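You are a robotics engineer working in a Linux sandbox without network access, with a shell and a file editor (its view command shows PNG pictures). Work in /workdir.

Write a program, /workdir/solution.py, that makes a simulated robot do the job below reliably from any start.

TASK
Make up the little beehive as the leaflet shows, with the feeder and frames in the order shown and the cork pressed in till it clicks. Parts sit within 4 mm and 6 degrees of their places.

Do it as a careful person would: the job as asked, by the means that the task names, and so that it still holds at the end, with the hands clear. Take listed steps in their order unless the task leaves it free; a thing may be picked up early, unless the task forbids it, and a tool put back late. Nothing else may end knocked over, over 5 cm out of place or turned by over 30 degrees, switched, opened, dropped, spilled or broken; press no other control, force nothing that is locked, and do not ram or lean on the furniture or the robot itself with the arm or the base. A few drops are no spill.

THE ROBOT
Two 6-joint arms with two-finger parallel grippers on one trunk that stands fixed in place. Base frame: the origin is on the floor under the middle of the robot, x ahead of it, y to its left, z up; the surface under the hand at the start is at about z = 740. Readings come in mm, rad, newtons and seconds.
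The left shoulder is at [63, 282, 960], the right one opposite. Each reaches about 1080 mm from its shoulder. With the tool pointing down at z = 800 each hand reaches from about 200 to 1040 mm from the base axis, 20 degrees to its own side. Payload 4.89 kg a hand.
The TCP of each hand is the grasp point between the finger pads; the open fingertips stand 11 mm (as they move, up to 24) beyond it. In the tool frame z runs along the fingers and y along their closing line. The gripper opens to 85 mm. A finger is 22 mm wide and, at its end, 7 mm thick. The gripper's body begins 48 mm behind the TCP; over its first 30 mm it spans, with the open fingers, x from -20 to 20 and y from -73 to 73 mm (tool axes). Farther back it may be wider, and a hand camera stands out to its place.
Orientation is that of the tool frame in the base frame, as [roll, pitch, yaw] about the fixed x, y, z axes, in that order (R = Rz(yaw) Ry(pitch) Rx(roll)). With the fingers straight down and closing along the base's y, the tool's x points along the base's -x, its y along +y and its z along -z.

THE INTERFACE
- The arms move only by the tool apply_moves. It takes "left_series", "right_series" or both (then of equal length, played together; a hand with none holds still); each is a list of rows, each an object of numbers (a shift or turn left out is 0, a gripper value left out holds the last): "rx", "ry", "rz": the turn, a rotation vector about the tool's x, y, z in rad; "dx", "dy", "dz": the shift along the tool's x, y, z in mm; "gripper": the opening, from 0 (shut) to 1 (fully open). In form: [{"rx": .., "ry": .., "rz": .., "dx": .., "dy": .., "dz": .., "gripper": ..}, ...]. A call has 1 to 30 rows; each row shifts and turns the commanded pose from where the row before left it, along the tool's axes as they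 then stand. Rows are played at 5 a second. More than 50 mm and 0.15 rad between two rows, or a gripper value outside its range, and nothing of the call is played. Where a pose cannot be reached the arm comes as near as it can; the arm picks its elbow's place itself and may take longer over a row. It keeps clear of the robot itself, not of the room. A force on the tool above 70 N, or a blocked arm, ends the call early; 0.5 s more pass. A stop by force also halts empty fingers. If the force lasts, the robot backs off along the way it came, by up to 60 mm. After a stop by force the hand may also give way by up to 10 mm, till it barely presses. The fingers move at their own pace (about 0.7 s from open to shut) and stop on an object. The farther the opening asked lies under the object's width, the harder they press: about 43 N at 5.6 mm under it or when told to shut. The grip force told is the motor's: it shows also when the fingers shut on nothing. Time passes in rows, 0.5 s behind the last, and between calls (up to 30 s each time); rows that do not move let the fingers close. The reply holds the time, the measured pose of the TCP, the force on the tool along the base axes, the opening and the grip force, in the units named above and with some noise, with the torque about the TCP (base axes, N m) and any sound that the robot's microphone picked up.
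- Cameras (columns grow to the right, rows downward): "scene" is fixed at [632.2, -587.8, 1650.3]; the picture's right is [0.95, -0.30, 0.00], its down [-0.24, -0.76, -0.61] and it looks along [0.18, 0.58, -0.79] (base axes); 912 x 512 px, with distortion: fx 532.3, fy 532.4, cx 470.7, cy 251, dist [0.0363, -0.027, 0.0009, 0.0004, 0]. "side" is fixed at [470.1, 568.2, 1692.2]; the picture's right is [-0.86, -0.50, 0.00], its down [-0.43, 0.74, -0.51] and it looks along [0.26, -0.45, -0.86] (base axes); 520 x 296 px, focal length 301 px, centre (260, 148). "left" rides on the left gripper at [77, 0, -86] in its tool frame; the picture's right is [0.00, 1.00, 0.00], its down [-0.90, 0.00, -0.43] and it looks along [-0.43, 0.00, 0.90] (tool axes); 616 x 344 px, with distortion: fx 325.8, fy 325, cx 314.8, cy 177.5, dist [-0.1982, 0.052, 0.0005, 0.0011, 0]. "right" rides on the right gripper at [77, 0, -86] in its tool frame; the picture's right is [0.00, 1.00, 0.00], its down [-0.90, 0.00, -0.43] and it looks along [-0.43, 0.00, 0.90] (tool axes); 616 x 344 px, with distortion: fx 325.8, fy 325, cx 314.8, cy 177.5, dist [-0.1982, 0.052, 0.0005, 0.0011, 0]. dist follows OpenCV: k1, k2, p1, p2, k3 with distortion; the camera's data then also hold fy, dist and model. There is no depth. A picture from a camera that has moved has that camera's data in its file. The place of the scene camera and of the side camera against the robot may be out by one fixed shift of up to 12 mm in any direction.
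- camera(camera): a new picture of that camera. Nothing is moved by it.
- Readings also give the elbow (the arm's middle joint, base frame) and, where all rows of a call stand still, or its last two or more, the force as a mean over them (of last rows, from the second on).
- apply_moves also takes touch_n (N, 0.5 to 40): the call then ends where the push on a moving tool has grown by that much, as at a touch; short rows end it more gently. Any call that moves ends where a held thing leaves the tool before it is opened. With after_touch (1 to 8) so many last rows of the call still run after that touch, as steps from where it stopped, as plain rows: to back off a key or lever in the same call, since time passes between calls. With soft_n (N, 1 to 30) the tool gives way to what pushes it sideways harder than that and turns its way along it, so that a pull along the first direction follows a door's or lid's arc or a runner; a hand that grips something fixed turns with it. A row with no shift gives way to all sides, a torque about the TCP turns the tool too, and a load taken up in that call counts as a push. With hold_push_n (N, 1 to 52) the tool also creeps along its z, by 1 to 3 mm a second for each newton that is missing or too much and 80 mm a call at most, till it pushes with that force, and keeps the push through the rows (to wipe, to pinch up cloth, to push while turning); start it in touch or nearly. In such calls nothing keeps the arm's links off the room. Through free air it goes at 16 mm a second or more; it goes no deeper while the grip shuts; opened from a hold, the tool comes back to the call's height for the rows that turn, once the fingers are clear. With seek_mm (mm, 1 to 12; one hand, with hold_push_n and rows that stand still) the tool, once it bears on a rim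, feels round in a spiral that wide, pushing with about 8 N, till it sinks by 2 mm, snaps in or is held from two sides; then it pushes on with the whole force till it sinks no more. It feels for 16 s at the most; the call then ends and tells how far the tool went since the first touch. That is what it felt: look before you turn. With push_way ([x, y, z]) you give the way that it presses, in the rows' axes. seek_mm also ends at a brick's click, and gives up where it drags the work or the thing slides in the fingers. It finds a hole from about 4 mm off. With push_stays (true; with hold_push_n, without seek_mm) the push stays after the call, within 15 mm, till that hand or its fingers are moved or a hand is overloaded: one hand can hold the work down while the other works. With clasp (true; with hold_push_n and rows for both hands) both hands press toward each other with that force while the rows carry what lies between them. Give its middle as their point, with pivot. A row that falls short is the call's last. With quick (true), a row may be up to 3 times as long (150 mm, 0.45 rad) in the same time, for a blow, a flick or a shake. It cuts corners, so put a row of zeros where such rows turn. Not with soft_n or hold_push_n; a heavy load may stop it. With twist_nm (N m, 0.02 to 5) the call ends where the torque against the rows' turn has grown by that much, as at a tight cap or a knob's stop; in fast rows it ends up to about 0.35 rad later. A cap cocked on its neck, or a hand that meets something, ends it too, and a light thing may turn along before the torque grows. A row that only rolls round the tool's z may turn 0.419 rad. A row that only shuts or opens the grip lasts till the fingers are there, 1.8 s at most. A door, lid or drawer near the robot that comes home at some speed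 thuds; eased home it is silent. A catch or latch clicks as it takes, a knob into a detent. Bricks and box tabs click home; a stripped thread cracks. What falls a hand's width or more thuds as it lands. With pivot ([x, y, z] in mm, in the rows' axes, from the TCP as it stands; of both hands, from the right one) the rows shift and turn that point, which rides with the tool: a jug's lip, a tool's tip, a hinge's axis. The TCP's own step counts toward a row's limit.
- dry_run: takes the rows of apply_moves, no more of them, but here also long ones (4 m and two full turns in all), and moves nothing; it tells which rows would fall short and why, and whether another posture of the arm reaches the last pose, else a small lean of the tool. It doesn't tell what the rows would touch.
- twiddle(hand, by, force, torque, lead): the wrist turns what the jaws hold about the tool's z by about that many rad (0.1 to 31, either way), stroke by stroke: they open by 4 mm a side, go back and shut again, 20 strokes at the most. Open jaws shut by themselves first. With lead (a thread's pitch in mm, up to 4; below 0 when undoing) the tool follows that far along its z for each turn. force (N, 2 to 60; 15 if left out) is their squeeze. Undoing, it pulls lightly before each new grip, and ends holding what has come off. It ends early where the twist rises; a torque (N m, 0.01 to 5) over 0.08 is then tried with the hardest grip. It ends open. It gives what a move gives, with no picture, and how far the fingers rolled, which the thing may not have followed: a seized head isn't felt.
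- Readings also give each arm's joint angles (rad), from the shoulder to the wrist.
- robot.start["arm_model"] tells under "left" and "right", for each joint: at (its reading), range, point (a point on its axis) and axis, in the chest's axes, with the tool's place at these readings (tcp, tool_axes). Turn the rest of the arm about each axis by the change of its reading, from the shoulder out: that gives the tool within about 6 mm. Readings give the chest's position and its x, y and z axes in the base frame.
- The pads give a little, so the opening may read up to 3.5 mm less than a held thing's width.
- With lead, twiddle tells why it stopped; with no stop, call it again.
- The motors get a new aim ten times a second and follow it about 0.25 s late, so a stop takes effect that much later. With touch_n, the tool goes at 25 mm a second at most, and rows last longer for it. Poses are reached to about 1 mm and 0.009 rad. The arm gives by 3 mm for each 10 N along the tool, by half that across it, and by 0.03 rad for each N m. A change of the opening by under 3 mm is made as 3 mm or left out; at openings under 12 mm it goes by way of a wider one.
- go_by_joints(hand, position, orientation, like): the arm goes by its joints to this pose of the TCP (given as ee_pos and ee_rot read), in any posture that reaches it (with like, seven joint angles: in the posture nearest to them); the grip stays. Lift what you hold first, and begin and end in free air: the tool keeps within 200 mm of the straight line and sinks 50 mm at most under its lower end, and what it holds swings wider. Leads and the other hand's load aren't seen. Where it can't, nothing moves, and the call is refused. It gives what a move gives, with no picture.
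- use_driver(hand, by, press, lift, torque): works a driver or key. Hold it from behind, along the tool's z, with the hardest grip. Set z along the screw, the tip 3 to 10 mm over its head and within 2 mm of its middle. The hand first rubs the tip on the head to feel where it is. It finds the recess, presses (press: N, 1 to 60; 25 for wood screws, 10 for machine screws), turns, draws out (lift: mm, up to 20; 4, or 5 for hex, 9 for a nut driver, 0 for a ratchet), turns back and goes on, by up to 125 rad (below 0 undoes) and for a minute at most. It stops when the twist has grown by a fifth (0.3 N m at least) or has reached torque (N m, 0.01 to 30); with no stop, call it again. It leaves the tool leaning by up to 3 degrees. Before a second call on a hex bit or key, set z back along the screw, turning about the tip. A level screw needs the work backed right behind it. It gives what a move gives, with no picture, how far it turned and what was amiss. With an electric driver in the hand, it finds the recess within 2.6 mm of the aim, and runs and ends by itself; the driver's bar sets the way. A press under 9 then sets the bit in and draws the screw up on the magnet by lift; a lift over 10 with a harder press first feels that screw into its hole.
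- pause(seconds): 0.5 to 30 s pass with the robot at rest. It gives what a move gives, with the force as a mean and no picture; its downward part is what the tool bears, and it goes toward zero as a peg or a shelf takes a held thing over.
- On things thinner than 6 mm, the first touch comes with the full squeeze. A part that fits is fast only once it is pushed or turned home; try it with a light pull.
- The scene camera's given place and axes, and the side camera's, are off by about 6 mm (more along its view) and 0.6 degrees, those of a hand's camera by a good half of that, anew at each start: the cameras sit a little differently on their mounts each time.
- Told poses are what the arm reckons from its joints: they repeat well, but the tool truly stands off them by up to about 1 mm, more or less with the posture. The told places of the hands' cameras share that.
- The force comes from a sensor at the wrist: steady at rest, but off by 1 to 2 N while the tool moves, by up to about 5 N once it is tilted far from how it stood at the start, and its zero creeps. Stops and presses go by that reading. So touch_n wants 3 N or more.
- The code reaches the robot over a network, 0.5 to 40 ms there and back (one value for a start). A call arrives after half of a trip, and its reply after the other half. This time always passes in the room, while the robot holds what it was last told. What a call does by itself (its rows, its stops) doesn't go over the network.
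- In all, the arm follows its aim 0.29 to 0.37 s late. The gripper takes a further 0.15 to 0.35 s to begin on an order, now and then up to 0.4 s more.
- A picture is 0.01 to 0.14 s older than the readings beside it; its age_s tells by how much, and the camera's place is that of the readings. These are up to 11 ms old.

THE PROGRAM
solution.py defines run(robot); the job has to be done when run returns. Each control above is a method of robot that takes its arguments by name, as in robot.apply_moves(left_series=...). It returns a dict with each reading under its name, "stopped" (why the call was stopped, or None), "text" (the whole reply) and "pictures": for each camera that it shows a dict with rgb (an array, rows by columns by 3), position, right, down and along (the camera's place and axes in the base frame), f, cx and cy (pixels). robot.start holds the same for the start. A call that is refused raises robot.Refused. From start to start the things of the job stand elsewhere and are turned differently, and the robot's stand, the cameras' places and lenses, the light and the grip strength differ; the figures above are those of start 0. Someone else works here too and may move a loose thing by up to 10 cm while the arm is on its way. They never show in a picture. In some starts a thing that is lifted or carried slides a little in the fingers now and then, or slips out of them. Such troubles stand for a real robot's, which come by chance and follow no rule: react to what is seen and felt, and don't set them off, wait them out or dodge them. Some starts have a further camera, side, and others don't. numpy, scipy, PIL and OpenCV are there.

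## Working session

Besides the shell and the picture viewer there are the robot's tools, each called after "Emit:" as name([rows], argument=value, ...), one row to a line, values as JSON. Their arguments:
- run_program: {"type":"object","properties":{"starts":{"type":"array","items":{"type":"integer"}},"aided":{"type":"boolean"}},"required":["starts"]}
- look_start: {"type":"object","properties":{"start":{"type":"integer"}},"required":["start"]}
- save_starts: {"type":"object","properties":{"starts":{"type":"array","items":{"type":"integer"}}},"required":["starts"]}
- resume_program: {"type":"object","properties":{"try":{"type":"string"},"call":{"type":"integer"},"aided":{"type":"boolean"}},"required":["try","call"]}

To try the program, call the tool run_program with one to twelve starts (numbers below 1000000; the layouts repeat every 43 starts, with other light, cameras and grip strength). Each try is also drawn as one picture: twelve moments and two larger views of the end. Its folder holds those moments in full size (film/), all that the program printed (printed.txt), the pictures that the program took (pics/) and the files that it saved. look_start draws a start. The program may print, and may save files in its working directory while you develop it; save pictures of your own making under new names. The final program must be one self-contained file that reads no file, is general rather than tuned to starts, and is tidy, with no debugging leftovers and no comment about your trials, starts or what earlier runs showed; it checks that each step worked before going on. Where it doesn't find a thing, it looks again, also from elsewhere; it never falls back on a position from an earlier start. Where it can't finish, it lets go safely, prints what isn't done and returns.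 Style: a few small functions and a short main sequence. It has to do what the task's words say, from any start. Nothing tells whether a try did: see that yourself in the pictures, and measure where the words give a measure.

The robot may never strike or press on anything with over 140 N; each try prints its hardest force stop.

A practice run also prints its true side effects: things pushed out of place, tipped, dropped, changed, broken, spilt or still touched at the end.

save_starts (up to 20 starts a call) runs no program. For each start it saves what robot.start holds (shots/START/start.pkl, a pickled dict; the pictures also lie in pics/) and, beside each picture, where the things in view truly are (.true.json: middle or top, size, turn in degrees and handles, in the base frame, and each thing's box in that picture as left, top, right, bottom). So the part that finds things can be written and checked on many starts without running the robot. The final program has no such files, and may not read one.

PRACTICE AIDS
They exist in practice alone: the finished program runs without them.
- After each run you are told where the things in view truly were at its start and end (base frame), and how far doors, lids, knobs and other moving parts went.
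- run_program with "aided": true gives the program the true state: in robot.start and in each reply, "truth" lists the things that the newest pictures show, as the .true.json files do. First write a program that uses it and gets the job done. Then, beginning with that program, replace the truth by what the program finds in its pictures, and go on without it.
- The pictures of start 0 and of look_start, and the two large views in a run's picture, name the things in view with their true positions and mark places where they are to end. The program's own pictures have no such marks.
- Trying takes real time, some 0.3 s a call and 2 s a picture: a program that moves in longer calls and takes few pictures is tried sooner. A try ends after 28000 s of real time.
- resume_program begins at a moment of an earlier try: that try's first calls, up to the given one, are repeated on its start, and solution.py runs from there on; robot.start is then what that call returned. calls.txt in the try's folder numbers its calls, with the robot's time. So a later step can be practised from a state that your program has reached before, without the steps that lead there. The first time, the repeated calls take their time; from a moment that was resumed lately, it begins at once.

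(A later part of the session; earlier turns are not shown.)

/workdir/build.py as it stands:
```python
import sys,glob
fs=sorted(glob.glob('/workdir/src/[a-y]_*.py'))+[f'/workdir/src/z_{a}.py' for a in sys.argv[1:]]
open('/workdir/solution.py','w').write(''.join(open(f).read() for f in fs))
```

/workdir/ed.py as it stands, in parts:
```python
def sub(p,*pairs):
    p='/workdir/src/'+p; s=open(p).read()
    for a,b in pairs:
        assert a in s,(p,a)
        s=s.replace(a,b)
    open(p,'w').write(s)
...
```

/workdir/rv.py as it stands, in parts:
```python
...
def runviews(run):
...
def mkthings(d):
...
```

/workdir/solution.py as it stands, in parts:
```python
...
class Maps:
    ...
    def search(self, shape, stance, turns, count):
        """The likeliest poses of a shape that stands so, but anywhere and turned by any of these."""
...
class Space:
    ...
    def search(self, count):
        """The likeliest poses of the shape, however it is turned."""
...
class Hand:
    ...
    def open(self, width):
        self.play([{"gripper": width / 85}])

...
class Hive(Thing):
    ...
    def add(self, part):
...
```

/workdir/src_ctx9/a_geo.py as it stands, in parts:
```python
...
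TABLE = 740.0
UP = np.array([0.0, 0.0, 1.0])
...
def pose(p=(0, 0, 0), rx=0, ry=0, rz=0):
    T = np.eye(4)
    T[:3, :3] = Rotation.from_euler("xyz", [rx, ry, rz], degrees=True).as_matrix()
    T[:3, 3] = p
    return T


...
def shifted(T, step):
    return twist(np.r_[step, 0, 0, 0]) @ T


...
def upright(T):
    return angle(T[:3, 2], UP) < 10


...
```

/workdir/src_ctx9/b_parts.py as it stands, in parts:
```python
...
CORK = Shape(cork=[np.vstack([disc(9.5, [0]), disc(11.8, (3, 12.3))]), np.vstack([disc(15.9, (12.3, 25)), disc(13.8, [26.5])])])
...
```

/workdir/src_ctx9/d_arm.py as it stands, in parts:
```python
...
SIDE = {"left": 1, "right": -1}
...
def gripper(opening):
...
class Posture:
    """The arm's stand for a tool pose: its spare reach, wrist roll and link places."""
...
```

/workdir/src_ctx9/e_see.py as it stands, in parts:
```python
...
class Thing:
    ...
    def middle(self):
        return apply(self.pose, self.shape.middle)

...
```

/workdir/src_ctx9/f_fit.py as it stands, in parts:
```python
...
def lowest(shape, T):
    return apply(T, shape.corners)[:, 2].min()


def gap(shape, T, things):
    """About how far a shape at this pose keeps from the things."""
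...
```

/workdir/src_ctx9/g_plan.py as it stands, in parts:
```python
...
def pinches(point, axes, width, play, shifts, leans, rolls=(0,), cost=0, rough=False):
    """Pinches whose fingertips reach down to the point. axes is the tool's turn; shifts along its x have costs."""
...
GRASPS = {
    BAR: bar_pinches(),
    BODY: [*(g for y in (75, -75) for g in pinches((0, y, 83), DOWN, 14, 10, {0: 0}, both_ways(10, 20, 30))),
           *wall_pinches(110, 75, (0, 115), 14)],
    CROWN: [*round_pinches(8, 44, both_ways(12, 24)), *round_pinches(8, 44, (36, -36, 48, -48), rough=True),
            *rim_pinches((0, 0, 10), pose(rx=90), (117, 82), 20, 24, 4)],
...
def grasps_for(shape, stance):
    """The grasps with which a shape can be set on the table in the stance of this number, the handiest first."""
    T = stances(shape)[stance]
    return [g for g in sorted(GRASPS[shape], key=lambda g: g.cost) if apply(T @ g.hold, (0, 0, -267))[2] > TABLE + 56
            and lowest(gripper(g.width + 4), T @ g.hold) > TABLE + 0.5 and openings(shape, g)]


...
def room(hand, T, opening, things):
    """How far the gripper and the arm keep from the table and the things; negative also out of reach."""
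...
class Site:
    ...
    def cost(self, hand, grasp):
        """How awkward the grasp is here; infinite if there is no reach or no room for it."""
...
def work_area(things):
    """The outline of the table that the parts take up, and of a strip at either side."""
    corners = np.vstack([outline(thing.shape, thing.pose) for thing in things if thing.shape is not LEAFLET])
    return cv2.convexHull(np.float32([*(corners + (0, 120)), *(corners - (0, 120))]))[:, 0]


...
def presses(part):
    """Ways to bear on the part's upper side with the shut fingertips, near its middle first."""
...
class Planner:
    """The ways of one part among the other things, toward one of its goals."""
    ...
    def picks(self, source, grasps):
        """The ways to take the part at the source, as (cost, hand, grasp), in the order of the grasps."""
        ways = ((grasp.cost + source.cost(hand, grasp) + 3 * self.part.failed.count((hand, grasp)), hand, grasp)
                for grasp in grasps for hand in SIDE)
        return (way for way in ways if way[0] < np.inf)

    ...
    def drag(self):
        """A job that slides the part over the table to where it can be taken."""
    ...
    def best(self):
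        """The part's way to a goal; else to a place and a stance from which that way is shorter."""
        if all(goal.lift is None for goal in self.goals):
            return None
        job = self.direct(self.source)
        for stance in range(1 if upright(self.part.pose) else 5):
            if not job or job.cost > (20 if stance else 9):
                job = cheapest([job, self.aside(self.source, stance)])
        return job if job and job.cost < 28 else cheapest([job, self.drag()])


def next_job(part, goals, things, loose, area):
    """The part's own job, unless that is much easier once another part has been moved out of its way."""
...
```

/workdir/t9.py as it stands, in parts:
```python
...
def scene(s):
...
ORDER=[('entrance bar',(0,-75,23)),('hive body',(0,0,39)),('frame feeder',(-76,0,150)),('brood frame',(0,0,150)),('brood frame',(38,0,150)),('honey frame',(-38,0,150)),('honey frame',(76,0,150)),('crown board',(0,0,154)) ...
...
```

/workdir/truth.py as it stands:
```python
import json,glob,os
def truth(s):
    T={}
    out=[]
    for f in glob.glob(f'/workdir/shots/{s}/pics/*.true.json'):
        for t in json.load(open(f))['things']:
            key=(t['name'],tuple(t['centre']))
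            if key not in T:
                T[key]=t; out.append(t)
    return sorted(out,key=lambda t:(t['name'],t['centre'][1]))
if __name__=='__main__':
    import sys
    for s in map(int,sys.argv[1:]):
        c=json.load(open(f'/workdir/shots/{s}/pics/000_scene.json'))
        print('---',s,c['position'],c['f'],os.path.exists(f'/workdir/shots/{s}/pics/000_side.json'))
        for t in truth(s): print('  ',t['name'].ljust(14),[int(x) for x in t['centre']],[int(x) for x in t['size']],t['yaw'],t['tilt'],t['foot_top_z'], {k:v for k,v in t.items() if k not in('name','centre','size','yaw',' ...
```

```bash
cd /workdir && grep -E "PICK|STUCK|VERIFY|INJECT|HUNT|hunted|DRY|left the tool|HEARD|GAVE" runs/033_start177/log.txt | cut -c1-200 | grep -vE "frame|feeder|body"; cat rv.py; sed -n '/^class Site/,/^def spare_sites/p' src/g_plan.py | tail -32
```

```text
[50 98s 206r] PICK entrance bar left final  cost 3.2 lean 0 hold [ 62.    0.   26.9 180.    0.    0. ] lift [ 0.  0. 40.]
[64 130s 258r] INJECT entrance bar 4 15 [842.  -3. 824.]
[66 131s 261r] STUCK the arm was stopped on its way score 0.79 in ['seat', 'hover', 'carry', 'travel']
[94 164s 321r] HUNT entrance bar [842.  -3. 837.] views from 23
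[129 239s 452r]  hunted entrance bar [843.   1. 747.] err[-0.6  1.8  0. ] y-0.5 t90.0/90
[131 248s 463r] PICK entrance bar left aside rough cost 15.2 lean 0 hold [ -40.    19.4    7.7   -0.   127.3 -127.3] lift [ 0.  0. 24.]
[175 333s 626r] PICK entrance bar right aside  cost 6.6 lean 90 hold [-40.    0.   26.9   0.  180.    0. ] lift [ 0.  0. 24.]
[221 426s 802r] PICK entrance bar right final  cost 1.9 lean 0 hold [-40.    0.   26.9   0.  180.    0. ] lift [ 0.  0. 24.]
[269 497s 934r] VERIFY entrance bar True 0.81 [ 0.9 -0.5 -0.  -0.   0.  -0.1] err[-1.2  0.8 -0.1] y0.5 t0.0/0
[592 1128s 2191r] PICK crown board right final  cost 0.7 lean 0 hold [ -0.    0.   29.9   0.  180.    0. ] lift [ 0.  0. 24.]
[606 1156s 2247r] INJECT crown board 16 25 [ 662. -180.  933.]
[608 1158s 2250r] STUCK the arm was stopped on its way score 0.76 in ['seat', 'hover', 'carry', 'travel']
[636 1189s 2303r] HUNT crown board [ 662. -180.  945.] views from 148
[670 1270s 2454r]  hunted crown board [ 640. -255.  752.] err[-0.4  1.3  0.5] y-0.1 t0.0/0
[670 1270s 2455r] PICK crown board right final  cost 0.7 lean 0 hold [ -0.    0.   29.9 180.    0.    0. ] lift [  0.   0. 168.]
[716 1360s 2640r] VERIFY crown board True 0.78 [-0.1 -0.3 -0.  -0.  -0.   0. ] err[0.1 1.3 0.5] y0.5 t0.1/0
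[716 1360s 2643r] PICK cork right final  cost 1.3 lean 0 hold [ -0.   -0.   37.9 -90.  155.9   0. ] lift [ 0.  0. 24.]
[730 1393s 2707r]    right  HEARD thud [875.1, -134.7, 981.8] [-0.1, 0.2, 1.2] 41.9
[730 1393s 2707r] INJECT cork 10 21 [ 875. -134.  956.]
[732 1394s 2710r] STUCK the arm was stopped on its way score 0.69 in ['seat', 'hover', 'carry', 'travel']
[761 1428s 2781r] HUNT cork [ 875. -134.  968.] views from 178
[795 1508s 2927r]  hunted cork [ 862. -192.  753.] err[0.8 2.1 0.2] y-69.6 t180.0/180
[795 1508s 2938r] PICK cork right aside rough cost 22.3 lean 30 hold [ -0.   -9.7  -3.6 -23.5 -23.5 -87.8] lift [ 0.  0. 24.]
[838 1609s 3132r] PICK cork right aside rough cost 19.2 lean 30 hold [ -7.5 -12.9  13.3  29.6 110.4 110.4] lift [ 0.  0. 24.]
[844 1634s 3170r] STUCK the cork was not where it had been score 0.22 in ['advance', 'carry_out', 'approach', 'refind']
[872 1665s 3223r] HUNT cork [ 593. -198.  756.] views from 205
[908 1750s 3362r]  hunted cork [ 536. -245.  755.] err[-0.6  1.3  2.3] y-65.8 t176.3/180
[908 1750s 3366r] PICK cork right aside rough cost 19.6 lean 31 hold [ -9.7  -0.   -3.6  46.6   0.  173.9] lift [ 0.  0. 24.]
[949 1841s 3535r] PICK cork right aside rough cost 8.5 lean 44 hold [-13.7  -0.   27.    0.  135.    0. ] lift [ 0.  0. 24.]
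[996 1939s 3716r] PICK cork left final  cost 1.0 lean 0 hold [  -0.    -0.    37.9 -127.3  127.3    0. ] lift [ 0.  0. 24.]
[1027 2003s 3841r]    left  HEARD snap [713.3, -19.1, 956.8] [-2.3, 2.8, 20.3] 0.0
[1035 2014s 3867r] VERIFY cork True 0.62 [-0.3  0.   0.   0.   0.   0.2] err[0.  0.9 0.3] y55.6 t0.1/0
[1037 2023s 3884r] PICK roof right final  cost 0.5 lean 0 hold [ -0.    0.   91.3   0.  180.    0. ] lift [ 0.  0. 24.]
[1049 2045s 3921r]   stop right row 5 : the held thing left the tool; the commanded pose is now the measured one  [837.3, -354.0, 855.7] [-0.3, 0.3, 0.2] 0.0
[1051 2049s 3926r] STUCK the roof did not come along score 0.79 in ['do_step', 'advance', 'carry_out', 'grip']
[1079 2081s 3983r] HUNT roof [ 837. -354.  805.] views from 247
[1106 2129s 4081r]  hunted roof [ 837. -355.  781.] err[ 0.4  1.4 -0. ] y-0.2 t0.0/0
[1106 2129s 4081r] PICK roof right final  cost 0.5 lean 0 hold [ -0.    0.   91.3 180.    0.    0. ] lift [ 0.  0. 24.]
[1122 2159s 4138r]    right  HEARD thud [821.6, -312.8, 1017.8] [0.1, 0.1, 1.1] 28.5
[1122 2159s 4138r] INJECT roof 9 27 [ 823. -312.  968.]
[1124 2160s 4140r] STUCK the arm was stopped on its way score 0.81 in ['seat', 'hover', 'carry', 'travel']
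[1152 2192s 4197r] HUNT roof [ 822. -312.  980.] views from 267
[1181 2247s 4302r]  hunted roof [ 824. -311.  781.] err[ 0.1  1.2 -0. ] y0.4 t0.0/0
[1181 2247s 4302r] PICK roof right final  cost 0.7 lean 10 hold [   3.5    0.    92.9   -0.  -170.    -0. ] lift [ 0.  0. 24.]
[1192 2267s 4330r]   stop right row 5 : the held thing left the tool; the commanded pose is now the measured one  [823.4, -307.9, 856.6] [0.0, 0.1, 0.5] 0.0
[1194 2271s 4335r] STUCK the roof did not come along score 0.8 in ['do_step', 'advance', 'carry_out', 'grip']
[1222 2302s 4393r] HUNT roof [ 823. -310.  805.] views from 286
[1251 2358s 4500r]  hunted roof [ 824. -311.  782.] err[-0.2  2.   0. ] y-0.3 t0.0/0
[1251 2358s 4500r] PICK roof right final  cost 0.7 lean 10 hold [ -3.5   0.   92.9   0.  170.    0. ] lift [ 0.  0. 24.]
[1295 2440s 4676r] VERIFY roof False 0.76 [-1.1 -1.9  0.  -0.  -0.  -0.5] err[-0.3  1.3 -0. ] y0.2 t0.1/0
[1297 2449s 4687r] PICK roof left final  cost 0.7 lean 0 hold [ -0.    0.   91.3   0.  180.    0. ] lift [ 0.  0. 48.]
[1333 2513s 4814r] VERIFY roof True 0.75 [-0.5 -0.3 -0.  -0.   0.   0.2] err[-1.  1. -0.] y-0.2 t0.1/0
# rv.py RUNDIR scale cols n... : montage of recorded views with believed poses (state just before the view was used; 'a' suffix = state at next view)
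from dev import *
SHN={'hive':FLOOR,'holder':HOLDER,'leaflet':LEAFLET,**{s.name:s.shape for s in STEPS}}
def runviews(run):
    D=pickle.load(open(glob.glob(f'/workdir/runs/{run}*/views.pkl')[0],'rb'))
    if 'table' not in D[0] and len(D)>14:
        T=mkthings({**D[13],'built':[]}); hive=[t for t in T if t.name=='hive'][0]; tab={}
        for h in SIDE:
            l=[d['lens'] for d in D[12:] if d['hand']==h]
            tab[h]=np.percentile(np.concatenate([mkview({**d,'lens':l[0]}).ground(hive,[t for t in T if t is not hive]) for d in D[:12] if d['hand']==h]),60) if l else 0
        for d in D[12:]: d['table']=tab[d['hand']]
    return D
def mkview(d):
    l=Lens(MOUNT); l.mount,l.cast,l.doubt=d['lens']; l.table=d.get('table',0); pic={**d['pic'],'rgb':cv2.imdecode(d['pic']['rgb'],1)}
    v=View(pic,l,d['tool'],d['opening']); v.hand=d['hand']; return v
_H={}
def mkthings(d):
    out=[]
    for n,T,hold in d['things']:
        if n=='hive':
            k=tuple((m,U.tobytes()) for m,U in d['built'])
            if k not in _H:
                h=Hive(); h.pose=np.eye(4)
                for m,U in d["built"]: h.add(Thing(m,SHN[m],shifted(U,UP*(d["built"][0][1][2,3]<23.5))))
                _H[k]=h
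            t=copy(_H[k]); t.pose=T
        else:
            t=Thing(n,SHN[n],T); t.hold=hold
            if hold is not None: t.leeway=SLID
        out.append(t)
    return out
if __name__=='__main__':
    D=runviews(sys.argv[1]); sc=float(sys.argv[2]); ims=[]
    for a in sys.argv[4:]:
        n=int(a.rstrip('ar')); d=D[n]; e=D[min(n+1,len(D)-1)] if 'a' in a else d
        th=mkthings(e)
        for t in th:
            if t.hold is not None and e['hand']==d['hand']: t.pose=d['tool']@inv(t.hold)
        im=draw(mkview(d),[] if 'r' in a else th,sc,'r' not in a); cv2.putText(im,f"{a} {d['hand']}",(5,20),0,.7,(0,255,255),2); ims.append(im)
    montage(ims,int(sys.argv[3]))
        return headway(self.shape, self.pose, self.others)

    def opening(self, hand, grasp):
        """The opening with which the hand best comes here or leaves, and the room that it then has."""
        T = self.pose @ grasp.hold
        widths = openings(self.shape, grasp) if isinstance(grasp.openings, tuple) else grasp.openings
        options = [(w, min(room(hand, U, w, self.others) for U in (T, T @ BACK))) for w in widths]
        return max(options, key=lambda option: min(option[1], 2) + 0.01 * option[0], default=(0, -1))

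    def cost(self, hand, grasp):
        """How awkward the grasp is here; infinite if there is no reach or no room for it."""
        if (hand, grasp) not in self.costs:
            T, cost = self.pose @ grasp.hold, np.inf
            if room(hand, T, grasp.width, self.others) > 0 and self.lift is not None:
                top, space = shifted(T, self.lift), self.opening(hand, grasp)[1]
                if space > 0 and min(room(hand, U, grasp.width, self.others) for U in (top, (T + top) / 2)) > 1:
                    cost = 4 / (space + 1) + 12 / Posture(hand, top).spare + Posture(hand, T).strain
            self.costs[hand, grasp] = cost
        return self.costs[hand, grasp]


def outline(shape, T):
    return cv2.convexHull(apply(T, shape.corners)[:, :2].astype(np.float32))[:, 0]


def work_area(things):
    """The outline of the table that the parts take up, and of a strip at either side."""
    corners = np.vstack([outline(thing.shape, thing.pose) for thing in things if thing.shape is not LEAFLET])
    return cv2.convexHull(np.float32([*(corners + (0, 120)), *(corners - (0, 120))]))[:, 0]


def spare_sites(shape, stance, area, things):
```

```bash
cd /workdir && python build.py && python rv.py 033_start179 0.8 2 166a 167a 168a 169r && cat > t47.py <<'E'
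from rv import *
import collections
D=runviews('033_start179'); d=D[175]
T=mkthings(d); c=[t for t in T if t.name=='cork'][0]; hive=[t for t in T if t.name=='hive'][0]
area=work_area([t for t in mkthings(D[14])])
print(c.middle, c.pose[:3,2], [(t.name,t.middle.round()) for t in T]); print(area)
P=Planner(c,T,area,[hive.pose@pose((0,0,166),rz=a) for a in range(0,360,30)])
print('lift',P.source.lift)
for st in range(6):
    G=grasps_for(CORK,st); w=list(P.picks(P.source,G)); print(st,len(G),len(w),[round(x[0],1) for x in w[:8]])
cnt=collections.Counter()
for g in GRASPS[CORK]:
    for h in SIDE:
        U=c.pose@g.hold
        if lowest(gripper(g.width),U)<TABLE: cnt['table']+=1
        elif not Posture(h,U).fine: cnt[h+' reach']+=1
        elif room(h,U,g.width,P.others)<=0: cnt[h+' room']+=1
        elif P.source.cost(h,g)==np.inf: cnt[h+' top']+=1
        else: cnt[h+' ok']+=1
print(cnt)
print(len(list(presses(c))), len(list(islice(P.picks(P.source,presses(c)),200))), P.drag())
E
python t47.py
```

```text
[954.82340702  86.3453674  756.25450629] [0.30454985 0.86135532 0.40659116] [('hive', array([ 625., -153.,  829.])), ('holder', array([818., 169., 793.])), ('leaflet', array([1099., -121.,  872.])), ('cork', array([955.,  86., 756.])), ('roof', array([ 868., -447.,  781.]))]
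[[ 970.38074 -194.43524]
 [ 965.22577  187.40855]
 [ 964.1843   191.42651]
 [ 897.94293  417.74252]
 [ 550.8265   443.1967 ]
 [ 550.80835  443.1938 ]
 [ 549.1423   429.29327]
 [ 522.96124  210.85666]
 [ 509.86346 -141.88269]
 [ 509.86346 -381.8827 ]
 [ 567.9075  -714.1894 ]
 [ 567.9081  -714.1899 ]
 [ 567.9083  -714.19006]
 [ 731.4589  -726.3227 ]
 [ 966.36926 -702.4052 ]
 [ 970.38074 -434.43524]]
lift [ 0.  0. 24.]
0 384 0 []
1 89 0 []
2 89 0 []
3 89 0 []
4 89 0 []
5 264 0 []
Counter({'table': 2542, 'right reach': 90, 'left reach': 78, 'left room': 19, 'right room': 7})
512 12 None
```

View /workdir/pics/a.png

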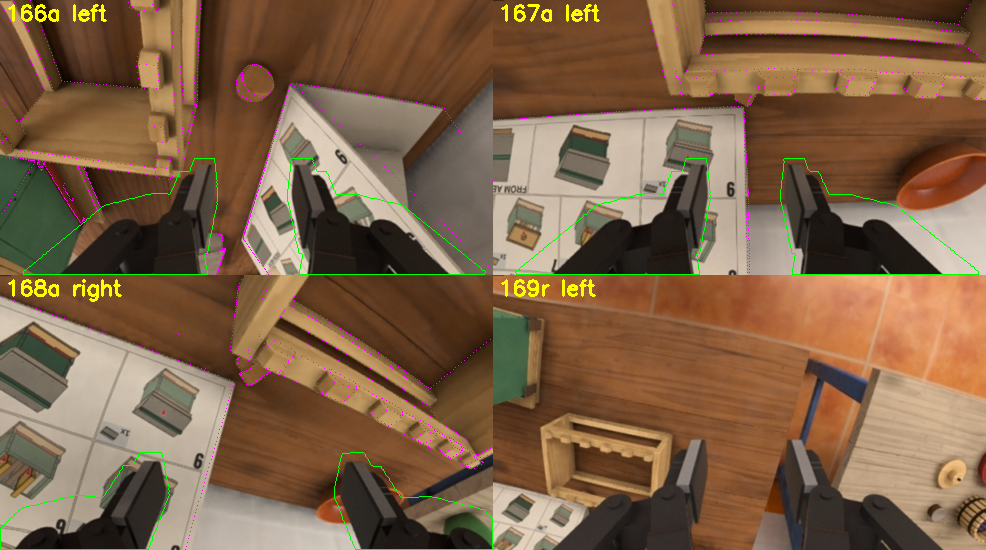

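```bash
cd /workdir && cat t9.py | head -40; cat dev.py | head -30; grep -h -A0 "left the tool" runs/0{1,2,3}*/log.txt | wc -l; for f in runs/0{2,3}*/log.txt; do awk -v f=$f '/PICK/{p=$0} /left the tool/{ if (p ~ /cork/) {s=$0; sub(/.*measured one/,"",s); print f, s; want=1}} /hunted cork/{if(want){print "     ->",$6,$7,$8,$9,$NF; want=0}}' $f; done | cut -c1-150
```

```text
from dev import *
leaf=pickle.load(open('leaf.pkl','rb'))
def scene(s):
    th=layout(s); T=leaf[s].copy(); h=[t for t in th if t.name=='frame holder'][0]
    T[0,3]=max(T[0,3],h.pose[0,3]+145)
    while gap(LEAFLET,T,th)<10: T[0,3]+=4
    if s in RUN9:
        L=[t for t in true_things(load9(s)[2]) if t.name=='hive leaflet']
        if L: T=L[0].pose
    if s in RUN9:
        f=[t for t in th if t.name=='frame feeder'][0]
        if f.t['tilt']:
            V,_,_=load9c(s); f.leeway=LOOSE; f.pose=best_fit(f,f.alt,V,[t for t in th if t is not f],LOOSE)[1]
    return th+[Thing('leaflet',LEAFLET,T)]
ORDER=[('entrance bar',(0,-75,23)),('hive body',(0,0,39)),('frame feeder',(-76,0,150)),('brood frame',(0,0,150)),('brood frame',(38,0,150)),('honey frame',(-38,0,150)),('honey frame',(76,0,150)),('crown board',(0,0,154)),('cork stopper',(0,0,165)),('hive roof',(0,0,154))]
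def desc(plan,src):
    c,h,g,t=plan; T=src.pose@g.hold
    return f"{h[0]}{c:.0f}/l{angle(T[:3,2],-UP):.0f}{'R' if g.rough else ''}"
if __name__=='__main__':
  for s in list(map(int,sys.argv[1:])) or range(43):
    t0=time.time(); th=scene(s); fl=[t for t in th if t.name=='hive floor'][0]; done=[]; o=[]
    area=cv2.convexHull(np.vstack([outline(t.shape,t.pose) for t in th if t.shape is not LEAFLET]))[:,0]
    tool={h:tool_pose((380,540*SIDE[h],1120),0) for h in SIDE}
    for n,p in ORDER:
        part=[t for t in th if t.name==n and t not in done][0]; others=[t for t in th if t is not part]
        goals=[Site(part.shape,fl.pose@pose(p,rz=a),others) for a in range(0,360,30 if part.shape is CORK else 180)]
        src=Site(part.shape,part.pose,others); plan=cheapest(src,goals,False); txt=''
        if plan[0]>14:
            ok=[(g.cost+src.cost(h,g),h,g) for g in GRASPS[part.shape] for h in SIDE if src.cost(h,g)<np.inf]
            txt=f'[{len(ok)} picks, direct {plan[0]:.0f}]'; k=0
            if ok:
              ok.sort(key=lambda x:x[0]); sites=spare_sites(part.shape,resting(part.shape),area,others); txt+=f'{len(sites)}sites'; hit=False
              for c1,h1,g1 in ok[:6]:
                for k,site in enumerate(sites[:1500]):
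                  if site.cost(h1,g1)<6:
                    second=cheapest(site,goals,False)
                    if second[0]<12: hit=True; break
                if hit: txt+=desc((c1,h1,g1,0),src)+f'>#{k}{site.pose[:2,3].round()}>'; plan=second; src=site; break
        if plan[1]:
            c,h,g,t=plan; part.hold=g.hold
import pickle,sys,glob,time
for _f in sorted(glob.glob('/workdir/src/[a-y]_*.py')): exec(compile(open(_f).read(),_f,'exec'))
SH={'hive floor':(FLOOR,(0,-16.75,26)),'hive body':(BODY,(0,0,57.5)),'crown board':(CROWN,(0,0,11.5)),'hive roof':(ROOF,(0,0,42)),'entrance bar':(BAR,(0,0,8)),'cork stopper':(CORK,(0,0,13.3)),'honey frame':(HONEY,(0,0,-48.5)),'brood frame':(BROOD,(0,0,-48.5)),'frame feeder':(FEEDER,(0,0,-47.5)),'frame holder':(HOLDER,(0,0,53.5)),'hive leaflet':(LEAFLET,(0,96,132))}
RUN9=(0,2,5,9,12,19,26,27,36,38,41,60)
def true_things(truth):
    truth=[dict(t,name='hive leaflet') if 'leaflet' in t['name'] else t for t in truth]
    out=[]
    for t in truth:
        if t['name'] in SH:
            s,c=SH[t['name']]; T=pose(t['centre'],rz=t['yaw'])@pose(-np.array(c))
            if ('frame' not in t['name'] or 'holder' in t['name']) and abs(T[2,3]-740)<3: T[2,3]=740
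            th=Thing(t['name'],s,T); th.t=t; out.append(th)
    return out
def load9(s):
    D=pickle.load(open(f'/workdir/runs/009_start{s}/views.pkl','rb'))
    lens={h:Lens(MOUNT) for h in SIDE}
    V=[View(d['pic'],lens[d['hand']],d['tool'],d['opening']) for d in D]
    for v,d in zip(V,D): v.rgb=d['pic']['rgb']; v.hand=d['hand']
    return V,lens,list({(t['name'],tuple(t['centre'])):t for d in D for t in d['truth']}.values())
def draw(view,things,sc=2,mask=True):
    rgb=np.clip(np.exp(view.image)-25,0,255).astype(np.uint8)
    im=cv2.resize(rgb[:,:,::-1],None,fx=sc,fy=sc,interpolation=cv2.INTER_CUBIC)
    things=[t for t in things if t.pose is not None]
    for th in things:
        e=th.shape.seen_edges(apply(inv(th.pose),view.pose[:3,3])); P=apply(th.pose,e[:,0])
        P=P[view.shows(P,[o for o in things if o is not th])]
        for u in view.project(P): cv2.circle(im,tuple(((u+.5)*sc-.5).round().astype(int).tolist()),1 if sc>1.2 else 0,(255,0,255),-1)
    if mask:
        c,_=cv2.findContours(cv2.resize((view.free<.5).astype(np.uint8),None,fx=sc,fy=sc),cv2.RETR_LIST,cv2.CHAIN_APPROX_SIMPLE); cv2.drawContours(im,c,-1,(0,255,0),1)
    return im
41
runs/027_start137/log.txt  HEARD thud [808.4, -140.4, 977.4] [0.2, 0.0, -1.2] 0.0
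     -> [ 870. -134. 753.] t180.0/180
runs/027_start137/log.txt   [546.3, 135.7, 799.3] [-1.2, 0.4, -0.9] 0.0
     -> [549. 95. 756.] err[1. t67.6/68
runs/028_start160/log.txt  HEARD thud [813.6, -39.9, 979.4] [-0.2, 0.4, -0.2] 1.2
     -> [790. -40. 762.] err[-2. t90.0/90
runs/030_start162/log.txt   [716.0, -26.7, 802.8] [-0.1, -1.8, -0.8] 0.0
     -> [792. -51. 753.] err[ t0.0/0
runs/030_start162/log.txt  HEARD thud [655.0, -4.8, 970.2] [-0.6, -1.2, -0.7] 0.0
     -> [682. 2. 756.] err[ t90.0/90
```

```bash
cd /workdir && cat > t48.py <<'E'
# Monte Carlo: is there a first job for a cork that fell somewhere along its way?
from t9 import *
import os
def oblique():
    found=[]
    for lean,depth,turn,slant in product(range(-165,181,15),(9,4),range(0,360,30),(24,)):
        axes=pose(rz=turn)@pose(rx=90+slant)@pose(ry=lean)
        found+=pinches(CORK.middle+depth*axes[:3,2],axes,32,9,{0:0},[0],cost=9+4/depth,rough=True)
    return found
if os.environ.get('OBL'): GRASPS[CORK]+=oblique()
for s in map(int,sys.argv[1:]):
    th=scene(s); fl=[t for t in th if t.name=='hive floor'][0]; rng=np.random.default_rng(s)
    for t in th: t.failed=[]
    loose=[t for t in th if t.shape in GRASPS]; area=work_area(th)
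    for n,p in ORDER[:8]:
        part=[t for t in loose if t.name==n][0]; part.pose=fl.pose@pose(p); loose.remove(part)
    c=[t for t in loose if t.shape is CORK][0]; p0=c.middle; goals=[fl.pose@pose((0,0,165),rz=a) for a in range(0,360,30)]; o=[]
    for k in range(3):
        while 1:
            p=p0+(fl.middle-p0)*rng.uniform(0,1)**2+rng.normal(0,40,3); tilt=rng.choice([0,68,90,180])
            T=pose(p,ry=tilt,rz=rng.uniform(0,360))@pose(-CORK.middle); T=shifted(T,(TABLE-lowest(CORK,T))*UP)
            if gap(CORK,T,[t for t in th if t is not c])>0: break
        c.pose=T; t0=time.time(); j=next_job(c,goals,th,loose,area)
        o.append(f"{c.middle[:2].round().astype(int)}t{tilt}:"+('NONE' if not j else f"{j.part.name[:6]}{j.cost:.0f}{'D'*(not j.grasp.width)}")+f"/gap{gap(CORK,T,[t for t in th if t is not c]):.0f}/{time.time()-t0:.0f}s")
    print(s,*o,flush=True)
E
seq 0 42 | timeout 570 xargs -P 2 -n 11 python t48.py > o1.txt 2>&1; sort -n o1.txt | grep NONE; wc -l o1.txt; grep -o NONE o1.txt | wc -l; grep -o 'D/' o1.txt | wc -l
```

```text
0 [949   6]t0:NONE/gap5/6s [999 -53]t180:NONE/gap30/1s [941 -79]t180:NONE/gap13/14s
4 [929 -59]t180:cork s20/gap30/8s [856 -17]t180:NONE/gap12/1s [859 -94]t90:cork s27D/gap5/8s
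15 [791  37]t68:cork s6/gap30/8s [783  33]t90:cork s12/gap28/7s [882 194]t180:NONE/gap22/1s
37 [840  -6]t180:NONE/gap6/4s [830 -47]t0:NONE/gap3/21s [888   4]t180:cork s20/gap30/8s
41 [964 -58]t180:hive r4/gap30/2s [953 -39]t180:hive r4/gap30/9s [889 -39]t90:NONE/gap5/4s
43 o1.txt
8
17
```

```bash
cd /workdir && python - <<'E'
from ed import sub
sub('g_plan.py',("""        for stance in range(1 if upright(self.part.pose) else 5):
            if not job or job.cost > (20 if stance else 9):
""","""        for stance, fair in enumerate((9,) if upright(self.part.pose) else (9, 22, 22, 22, 22, 28)):
            if not job or job.cost > fair:
"""))
E
cp o1.txt o1_before.txt; L=$(grep -E "NONE|D/" o1.txt | cut -d' ' -f1 | sort -n | tr '\n' ' '); echo $L; (python t48.py $L > o1.txt 2>&1 & OBL=1 python t48.py $L > o2.txt 2>&1; wait); for s in $L; do grep -h "^$s " o1_before.txt o1.txt o2.txt | sed -E 's/cork s//g; s#/gap#/#g'; done
```

```text
0 3 4 5 6 9 10 11 12 14 15 16 17 22 30 37 40 41
0 [949   6]t0:NONE/5/6s [999 -53]t180:NONE/30/1s [941 -79]t180:NONE/13/14s
0 [949   6]t0:NONE/5/6s [999 -53]t180:hive r5/30/12s [941 -79]t180:NONE/13/12s
0 [949   6]t0:NONE/5/6s [999 -53]t180:hive r5/30/13s [941 -79]t180:NONE/13/12s
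3 [ 745 -231]t0:2/17/8s [ 736 -221]t180:26D/8/2s [ 754 -194]t180:20/29/4s
3 [ 745 -231]t0:2/17/6s [ 736 -221]t180:20/8/4s [ 754 -194]t180:22/29/2s
3 [ 745 -231]t0:2/17/7s [ 736 -221]t180:20/8/4s [ 754 -194]t180:22/29/2s
4 [929 -59]t180:20/30/8s [856 -17]t180:NONE/12/1s [859 -94]t90:27D/5/8s
4 [929 -59]t180:20/30/8s [856 -17]t180:NONE/12/1s [859 -94]t90:27D/5/7s
4 [929 -59]t180:20/30/8s [856 -17]t180:NONE/12/1s [859 -94]t90:27D/5/13s
5 [ 834 -103]t0:2/26/1s [850 -84]t180:26D/30/3s [ 825 -142]t180:26D/19/9s
5 [ 834 -103]t0:2/26/1s [850 -84]t180:19/30/8s [ 825 -142]t180:19/19/8s
5 [ 834 -103]t0:2/26/1s [850 -84]t180:19/30/8s [ 825 -142]t180:19/19/9s
6 [799 -74]t90:27D/6/13s [ 734 -129]t0:2/21/2s [ 808 -138]t68:18/26/7s
6 [799 -74]t90:27D/6/12s [ 734 -129]t0:2/21/2s [ 808 -138]t68:18/26/7s
6 [799 -74]t90:27D/6/14s [ 734 -129]t0:2/21/2s [ 808 -138]t68:18/26/7s
9 [848 210]t180:25D/19/1s [868 154]t90:12/30/1s [886 129]t90:12/30/1s
9 [848 210]t180:19/19/3s [868 154]t90:12/30/1s [886 129]t90:12/30/1s
9 [848 210]t180:19/19/3s [868 154]t90:12/30/1s [886 129]t90:12/30/1s
10 [919 -67]t90:12/30/4s [961 -94]t0:2/30/1s [1006  -98]t90:27D/30/5s
10 [919 -67]t90:12/30/4s [961 -94]t0:2/30/1s [1006  -98]t90:27D/30/5s
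10 [919 -67]t90:12/30/4s [961 -94]t0:2/30/1s [1006  -98]t90:27D/30/9s
11 [999  62]t68:27D/14/2s [945  44]t0:26D/30/9s [902 -19]t68:10/30/7s
11 [999  62]t68:27D/14/2s [945  44]t0:26D/30/9s [902 -19]t68:10/30/7s
11 [999  62]t68:27D/14/3s [945  44]t0:26D/30/9s [902 -19]t68:10/30/7s
12 [942 -46]t90:12/30/8s [899 -87]t68:20/30/8s [860 -82]t180:26D/16/3s
12 [942 -46]t90:12/30/8s [899 -87]t68:20/30/7s [860 -82]t180:21/16/9s
12 [942 -46]t90:12/30/8s [899 -87]t68:20/30/7s [860 -82]t180:21/16/8s
14 [890 -85]t180:25D/30/9s [ 823 -159]t0:1/30/1s [ 843 -162]t0:1/30/3s
14 [890 -85]t180:19/30/9s [ 823 -159]t0:1/30/1s [ 843 -162]t0:1/30/3s
14 [890 -85]t180:19/30/9s [ 823 -159]t0:1/30/1s [ 843 -162]t0:1/30/3s
15 [791  37]t68:6/30/8s [783  33]t90:12/28/7s [882 194]t180:NONE/22/1s
15 [791  37]t68:6/30/7s [783  33]t90:12/28/7s [882 194]t180:19/22/8s
15 [791  37]t68:6/30/7s [783  33]t90:12/28/7s [882 194]t180:19/22/8s
16 [898 102]t0:2/30/2s [945  81]t180:hive r5/30/4s [883  57]t0:29D/30/16s
16 [898 102]t0:2/30/2s [945  81]t180:20/30/8s [883  57]t0:29D/30/15s
16 [898 102]t0:2/30/2s [945  81]t180:20/30/8s [883  57]t0:29D/30/16s
17 [ 845 -180]t68:8/20/7s [ 761 -197]t68:7/10/7s [ 851 -134]t180:26D/22/3s
17 [ 845 -180]t68:8/20/6s [ 761 -197]t68:7/10/6s [ 851 -134]t180:19/22/9s
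17 [ 845 -180]t68:8/20/7s [ 761 -197]t68:7/10/7s [ 851 -134]t180:19/22/10s
22 [ 774 -281]t0:1/14/5s [ 925 -216]t68:10/30/8s [ 791 -265]t180:24D/24/9s
22 [ 774 -281]t0:1/14/4s [ 925 -216]t68:10/30/8s [ 791 -265]t180:19/24/8s
22 [ 774 -281]t0:1/14/4s [ 925 -216]t68:10/30/8s [ 791 -265]t180:19/24/9s
30 [1003 -142]t0:3/17/1s [1017  -95]t180:27D/3/2s [915 -76]t68:19/19/7s
30 [1003 -142]t0:3/17/1s [1017  -95]t180:20/3/8s [915 -76]t68:19/19/8s
30 [1003 -142]t0:3/17/1s [1017  -95]t180:20/3/9s [915 -76]t68:19/19/8s
37 [840  -6]t180:NONE/6/4s [830 -47]t0:NONE/3/21s [888   4]t180:20/30/8s
37 [840  -6]t180:NONE/6/4s [830 -47]t0:NONE/3/20s [888   4]t180:20/30/7s
37 [840  -6]t180:NONE/6/4s [830 -47]t0:NONE/3/18s [888   4]t180:20/30/7s
40 [ 924 -135]t90:19/30/7s [ 926 -114]t180:26D/30/7s [862 -89]t180:25D/30/7s
40 [ 924 -135]t90:19/30/6s [ 926 -114]t180:19/30/7s [862 -89]t180:19/30/7s
40 [ 924 -135]t90:19/30/7s [ 926 -114]t180:19/30/7s [862 -89]t180:19/30/7s
41 [964 -58]t180:hive r4/30/2s [953 -39]t180:hive r4/30/9s [889 -39]t90:NONE/5/4s
41 [964 -58]t180:21/30/8s [953 -39]t180:21/30/8s [889 -39]t90:NONE/5/4s
41 [964 -58]t180:21/30/8s [953 -39]t180:21/30/8s [889 -39]t90:NONE/5/6s
```

```bash
cd /workdir && python build.py && python - <<'E'
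import ast,re,collections
src=open('solution.py').read(); t=ast.parse(src)
use=collections.Counter()
for n in ast.walk(t):
    if isinstance(n,ast.Name) and isinstance(n.ctx,ast.Load): use[n.id]+=1
    if isinstance(n,ast.Attribute) and isinstance(n.ctx,ast.Load): use[n.attr]+=1
defs=set()
for n in ast.walk(t):
    if isinstance(n,(ast.FunctionDef,ast.ClassDef)): defs.add(n.name)
    if isinstance(n,ast.Name) and isinstance(n.ctx,ast.Store): defs.add(n.id)
    if isinstance(n,ast.Attribute) and isinstance(n.ctx,ast.Store): defs.add(n.attr)
    if isinstance(n,ast.alias): defs.add(n.asname or n.name)
print('unused',[d for d in defs if not use[d] and not d.startswith('_')])
for f in ast.walk(t):
    if isinstance(f,ast.FunctionDef):
        loads={n.id for n in ast.walk(f) if isinstance(n,ast.Name) and isinstance(n.ctx,ast.Load)}
        st={n.id for n in ast.walk(f) if isinstance(n,ast.Name) and isinstance(n.ctx,ast.Store)}|{a.arg for a in f.args.args}
        u=st-loads-{'_','self'}
        if u: print(f.name,u)
L=src.split('\n'); print(len(L),'lines; >120:',sum(len(l)>120 for l in L),' >130:',sum(len(l)>130 for l in L), 'max',max(map(len,L)))
F=sorted(((f.end_lineno-f.lineno+1,f.name) for f in ast.walk(t) if isinstance(f,ast.FunctionDef)),reverse=True); print(len(F),F[:10])
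print([l for l in L if re.search(r'open\(|pickle|truth|print|import os|time\.',l)])
E
grep -n "#" solution.py | grep -v "# ----"
```

```text
unused []
1908 lines; >120: 43  >130: 9 max 137
207 [(33, 'search'), (31, 'route'), (26, '__init__'), (22, 'search'), (21, '__init__'), (20, 'seat'), (20, 'adjust'), (19, 'spot'), (19, '__init__'), (18, 'post')]
['    def open(self, width):', '            partner.open(85)', '    hand.open(job.source.opening(hand.name, grasp)[0])', '    hand.open(width)', '    hand.open(0)', '    hand.open(0)', '        print(f"Not done: {\', \'.join(step.name for step in left)} ({trouble}).")']
190:# The hive's x runs along its long side and its entrance faces -y. A frame's origin is the
191:# middle of its top; that of every other part is the middle of its underside.
371:# Each colour as log red and log blue over green, how far these stray, and its range of log green.
1458:    if thing.shaded:  # the grown hive looks much the same from behind
```

```bash
cd /workdir && cat t41.py && SKIP="0 1 2 3 4 5 6 7 9 10 12 13 14 17 18 22 23 26 27 35 36 37 38 41" python t41.py; ls runs | sed -E 's/.*start//' | awk '{print $1%43}' | sort -n | uniq | tr '\n' ' '; awk 'length>120 {print FILENAME": "FNR": "$0}' src/[a-y]_*.py
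```

```text
# panels 4-6 of the leaflet in each recorded run
from rv import *
import os
ims=[];seen=set(map(int,os.environ.get('SKIP','').split()))
for p in sorted(glob.glob('runs/*/views.pkl'))[::-1]:
    s=int(p.split('start')[1].split('/')[0])
    if s%43 in seen or p[5:8]<'012': continue
    D=pickle.load(open(p,'rb'))
    if len(D)<14: continue
    T=[T for n,T,h in D[13]['things'] if n=='leaflet']
    if not T: continue
    T=T[0]; row=[]
    for (x0,x1),(s0,s1) in (((90,215),(.92,.58)),((-110,15),(.62,.28))):
        g=np.mgrid[s0:s1:90j,x0:x1:104j]; P=apply(T,np.stack([g[1],188*g[0],264*g[0]],-1)); best=None
        for d in D[:8]+D[8::1]:
            v=mkview({**d,'lens':D[13]['lens']}) if d['n']<8 else None
            if v is None: break
            px=v.project(P); q=sample(v.free,px).mean()**4*abs(np.cross(np.r_[px[0,-1]-px[0,0],0],np.r_[px[-1,0]-px[0,0],0])[2])
            if not best or q>best[0]: best=q,sample(np.exp(v.image)-25,px)
        row.append(best[1])
    im=np.hstack(row); im=cv2.resize((im*235/np.percentile(im,95)).clip(0,255).astype(np.uint8)[:,:,::-1],None,fx=1.25,fy=1.25,interpolation=cv2.INTER_CUBIC); cv2.putText(im,str(s%43),(2,108),0,.5,(255,0,0),2); ims.append(im); seen.add(s%43)
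montage(ims,5); print(sorted(seen))
[0, 1, 2, 3, 4, 5, 6, 7, 8, 9, 10, 11, 12, 13, 14, 15, 16, 17, 18, 19, 20, 21, 22, 23, 24, 25, 26, 27, 28, 29, 30, 31, 32, 33, 34, 35, 36, 37, 38, 39, 40, 41, 42]
0 1 2 3 4 5 6 7 8 9 10 11 12 13 14 15 16 17 18 19 20 21 22 23 24 25 26 27 28 29 30 31 32 33 34 35 36 37 38 39 40 41 42 src/b_parts.py: 38: CORK = Shape(cork=[np.vstack([disc(9.5, [0]), disc(11.8, (3, 12.3))]), np.vstack([disc(15.9, (12.3, 25)), disc(13.8, [26.5])])])
src/b_parts.py: 44: HOLDER = Shape(pine=[*mirror(0, box((116, 128), 82, (0, 98))), *mirror(1, box(116, (66, 82), (80, 98)), box(116, (70, 82), (2, 19.5))),
src/c_steps.py: 6:     """A part and its place on an earlier part; -x is left as seen from the entrance. From the entry height on, it fits closely."""
src/e_see.py: 7:            "green": (-0.33, -0.22, 0.12, 4, 6), "white": (0.05, -0.07, 0.06, 4.9, 6), "grey": (0.05, -0.07, 0.06, 4.6, 6),
src/e_see.py: 8:            "brown": (0.32, -0.3, 0.07, 4.3, 4.9), "yellow": (0.15, -0.6, 0.08, 4.9, 6), "cork": (0.27, -0.38, 0.04, 4.85, 6),
src/e_see.py: 64:     """What has been learnt about a hand camera: its error on the mount, its colour cast and how bright it sees the table."""
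src/f_fit.py: 43:             step = np.linalg.solve(weighted @ rates + np.diag(4 / spread ** 2), weighted @ offsets - 4 * moved / spread ** 2)
src/f_fit.py: 76:     """From 0 to 1: how well the pictures bear out the thing's edges and colours; and how many edge points they bear out.
src/f_fit.py: 179:         if score * support ** 0.2 > most and min(gap(trial.shape, trial.pose, others), lowest(trial.shape, trial.pose) - TABLE) > -4:
src/f_fit.py: 208:     return [T @ pose(shape.middle, rx=turn) @ pose(-shape.middle) for turn in range(0, 360, 90 if shape is BAR else 180)]
src/f_space.py: 6:     """The pictures laid into space: how unexplained edges run through each cell, and which of a shape's colours show there."""
src/f_space.py: 13:         total, weight = np.zeros((len(self.cells), 6 + len(self.colours)), np.float32), np.full((len(self.cells), 1), 1.5)
src/f_space.py: 30:         """What one view says of the cells: a quadratic form that is high along an edge, and each colour's log likeness."""
src/f_space.py: 35:         maps = np.dstack([(yy - xx) * scale, -2 * xy * scale, *(np.log(cv2.blur(like, (5, 5)) + 0.03) for like in likes)])
src/f_space.py: 52:         lined = np.einsum("npk,npk,k->n", self.runs[cells(edges[:, 0])], runs[..., i] * runs[..., j], np.float32(1 + (i != j)))
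src/g_plan.py: 54:             found += pinches(CORK.middle + depth * axes[:3, 2], axes, width, 9, {0: 0}, [0], cost=min(cost, 6) + 4 / depth, rough=True)
src/g_plan.py: 90:             for g in rim_pinches(apply(pose(rz=turn), (0, out, np.mean(z))), pose(rz=turn), (along - 20, np.ptp(z) / 2), width, 28, 4)]
src/g_plan.py: 236:     ceiling = TABLE if load else max(apply(t.pose, t.shape.corners)[:, 2].max() for t in things if t.shape is not LEAFLET)
src/g_plan.py: 280:             route(self.hand, shifted(start, self.source.lift), shifted(site.pose, site.lift) @ load.hold, self.grasp.width, others, load)
src/g_plan.py: 320:         return min((way[0] for way in islice(self.picks(source, grasps_for(self.part.shape, stance)), 12)), default=np.inf)
src/g_plan.py: 339:                 return filter(helps, islice((site for site in self.spares(stance) if site.cost(hand, grasp) < 3), 0, 150, 5))
src/g_plan.py: 347:         jobs = (self.aside(spare, better) for better in range(1 if stance < 3 else 3)) if stance else [self.direct(spare)]
src/g_plan.py: 379:     near = sorted(loose, key=lambda other: min(norm(other.middle - T[:3, 3]) for T in (part.pose, goals[0])) - other.shape.radius)
src/h_hand.py: 50:         """Moves through the stops; unless it feels its way, only while no row falls short. Tells whether all rows ran."""
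src/h_hand.py: 100:         """Goes to the resting place; where no way is known, it first feels its way up, if need be toward its own side."""
src/h_hand.py: 107:                 self.move([shifted(T, (0, aside * SIDE[self.name] * (T - self.pose)[2, 3], 0)) for T in stops], 10, touch_n=20)
src/h_hand.py: 108:         check(self.pose[2, 3] > self.rest[2, 3] - 60 and self.move([self.rest]), f"the {self.name} hand could not get clear")
src/i_bench.py: 13:     """The floor with all that has been built on it. Its parts' seats face the entrance, whichever way round they went in."""
src/i_bench.py: 43:     before, maps = thing.pose, Maps(views, thing.middle - 130 - thing.shape.radius, thing.middle + 130 + thing.shape.radius)
src/i_bench.py: 46:     score, T = likelier(best_fit(thing, [before], views, others, SNUG, reach), best_fit(thing, guesses, views, others, LEVEL, reach))
src/i_bench.py: 108:                 hand.move([view_pose((x - abs(aside), (y + 3 * aside) * side, TABLE), 520, (bearing + aside) * side, slant)])
src/i_bench.py: 160:             if self.area is not None and thing.pose is not None and thing in self.loose and (score < 0.7 or thing is self.handled):
src/i_bench.py: 168:         """Learns each camera's error on its mount from the things' edges, and its colours from the floor and the table round it."""
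src/i_bench.py: 169:         lenses, others = [hand.lens for hand in self.hands.values()], [thing for thing in things if thing is not self.hive]
src/i_bench.py: 173:             wood = np.vstack([shades[colours == "pine"] for shades, colours in (view.skin(self.hive, others) for view in own)])
src/j_job.py: 43:         other = best_fit(part, [part.pose, hand.pose @ inv(hand.grasp.hold), squared(part, hand.pose)], views, others, ASKEW, 30)
src/j_job.py: 45:         other = best_fit(part, [shifted(part.pose, -d * UP) for d in (0, 10) if part.shape is not CORK], views, others, SLID, 30)
src/j_job.py: 46:     score, T = likelier(best_fit(part, [part.pose], views, others, FIRM, 12), other, 0.06 if posted or hand.grasp.rough else 0.18)
src/j_job.py: 99:     """Takes the load to above the first site that suits its hold, or else the planned one. Gives that site and the stops down."""
src/j_job.py: 132:     """Measures the load and the hive under it, with the other hand's help if that is posted. Tells how far the hive has moved."""
src/j_job.py: 141:     """Brings the load to just above its place. Gives that site, its pose in the hive and whether the other hand watches."""
src/j_job.py: 198:         views = [view for turn in (-45, 45) for view in hand.view(part.middle, 220 + 1.2 * part.shape.radius, turn, bench.things)]
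src/j_job.py: 215:         sites = (site for stance in stances(part.shape) for site in spare_sites(part.shape, stance, bench.area, others)[:600:5])
```

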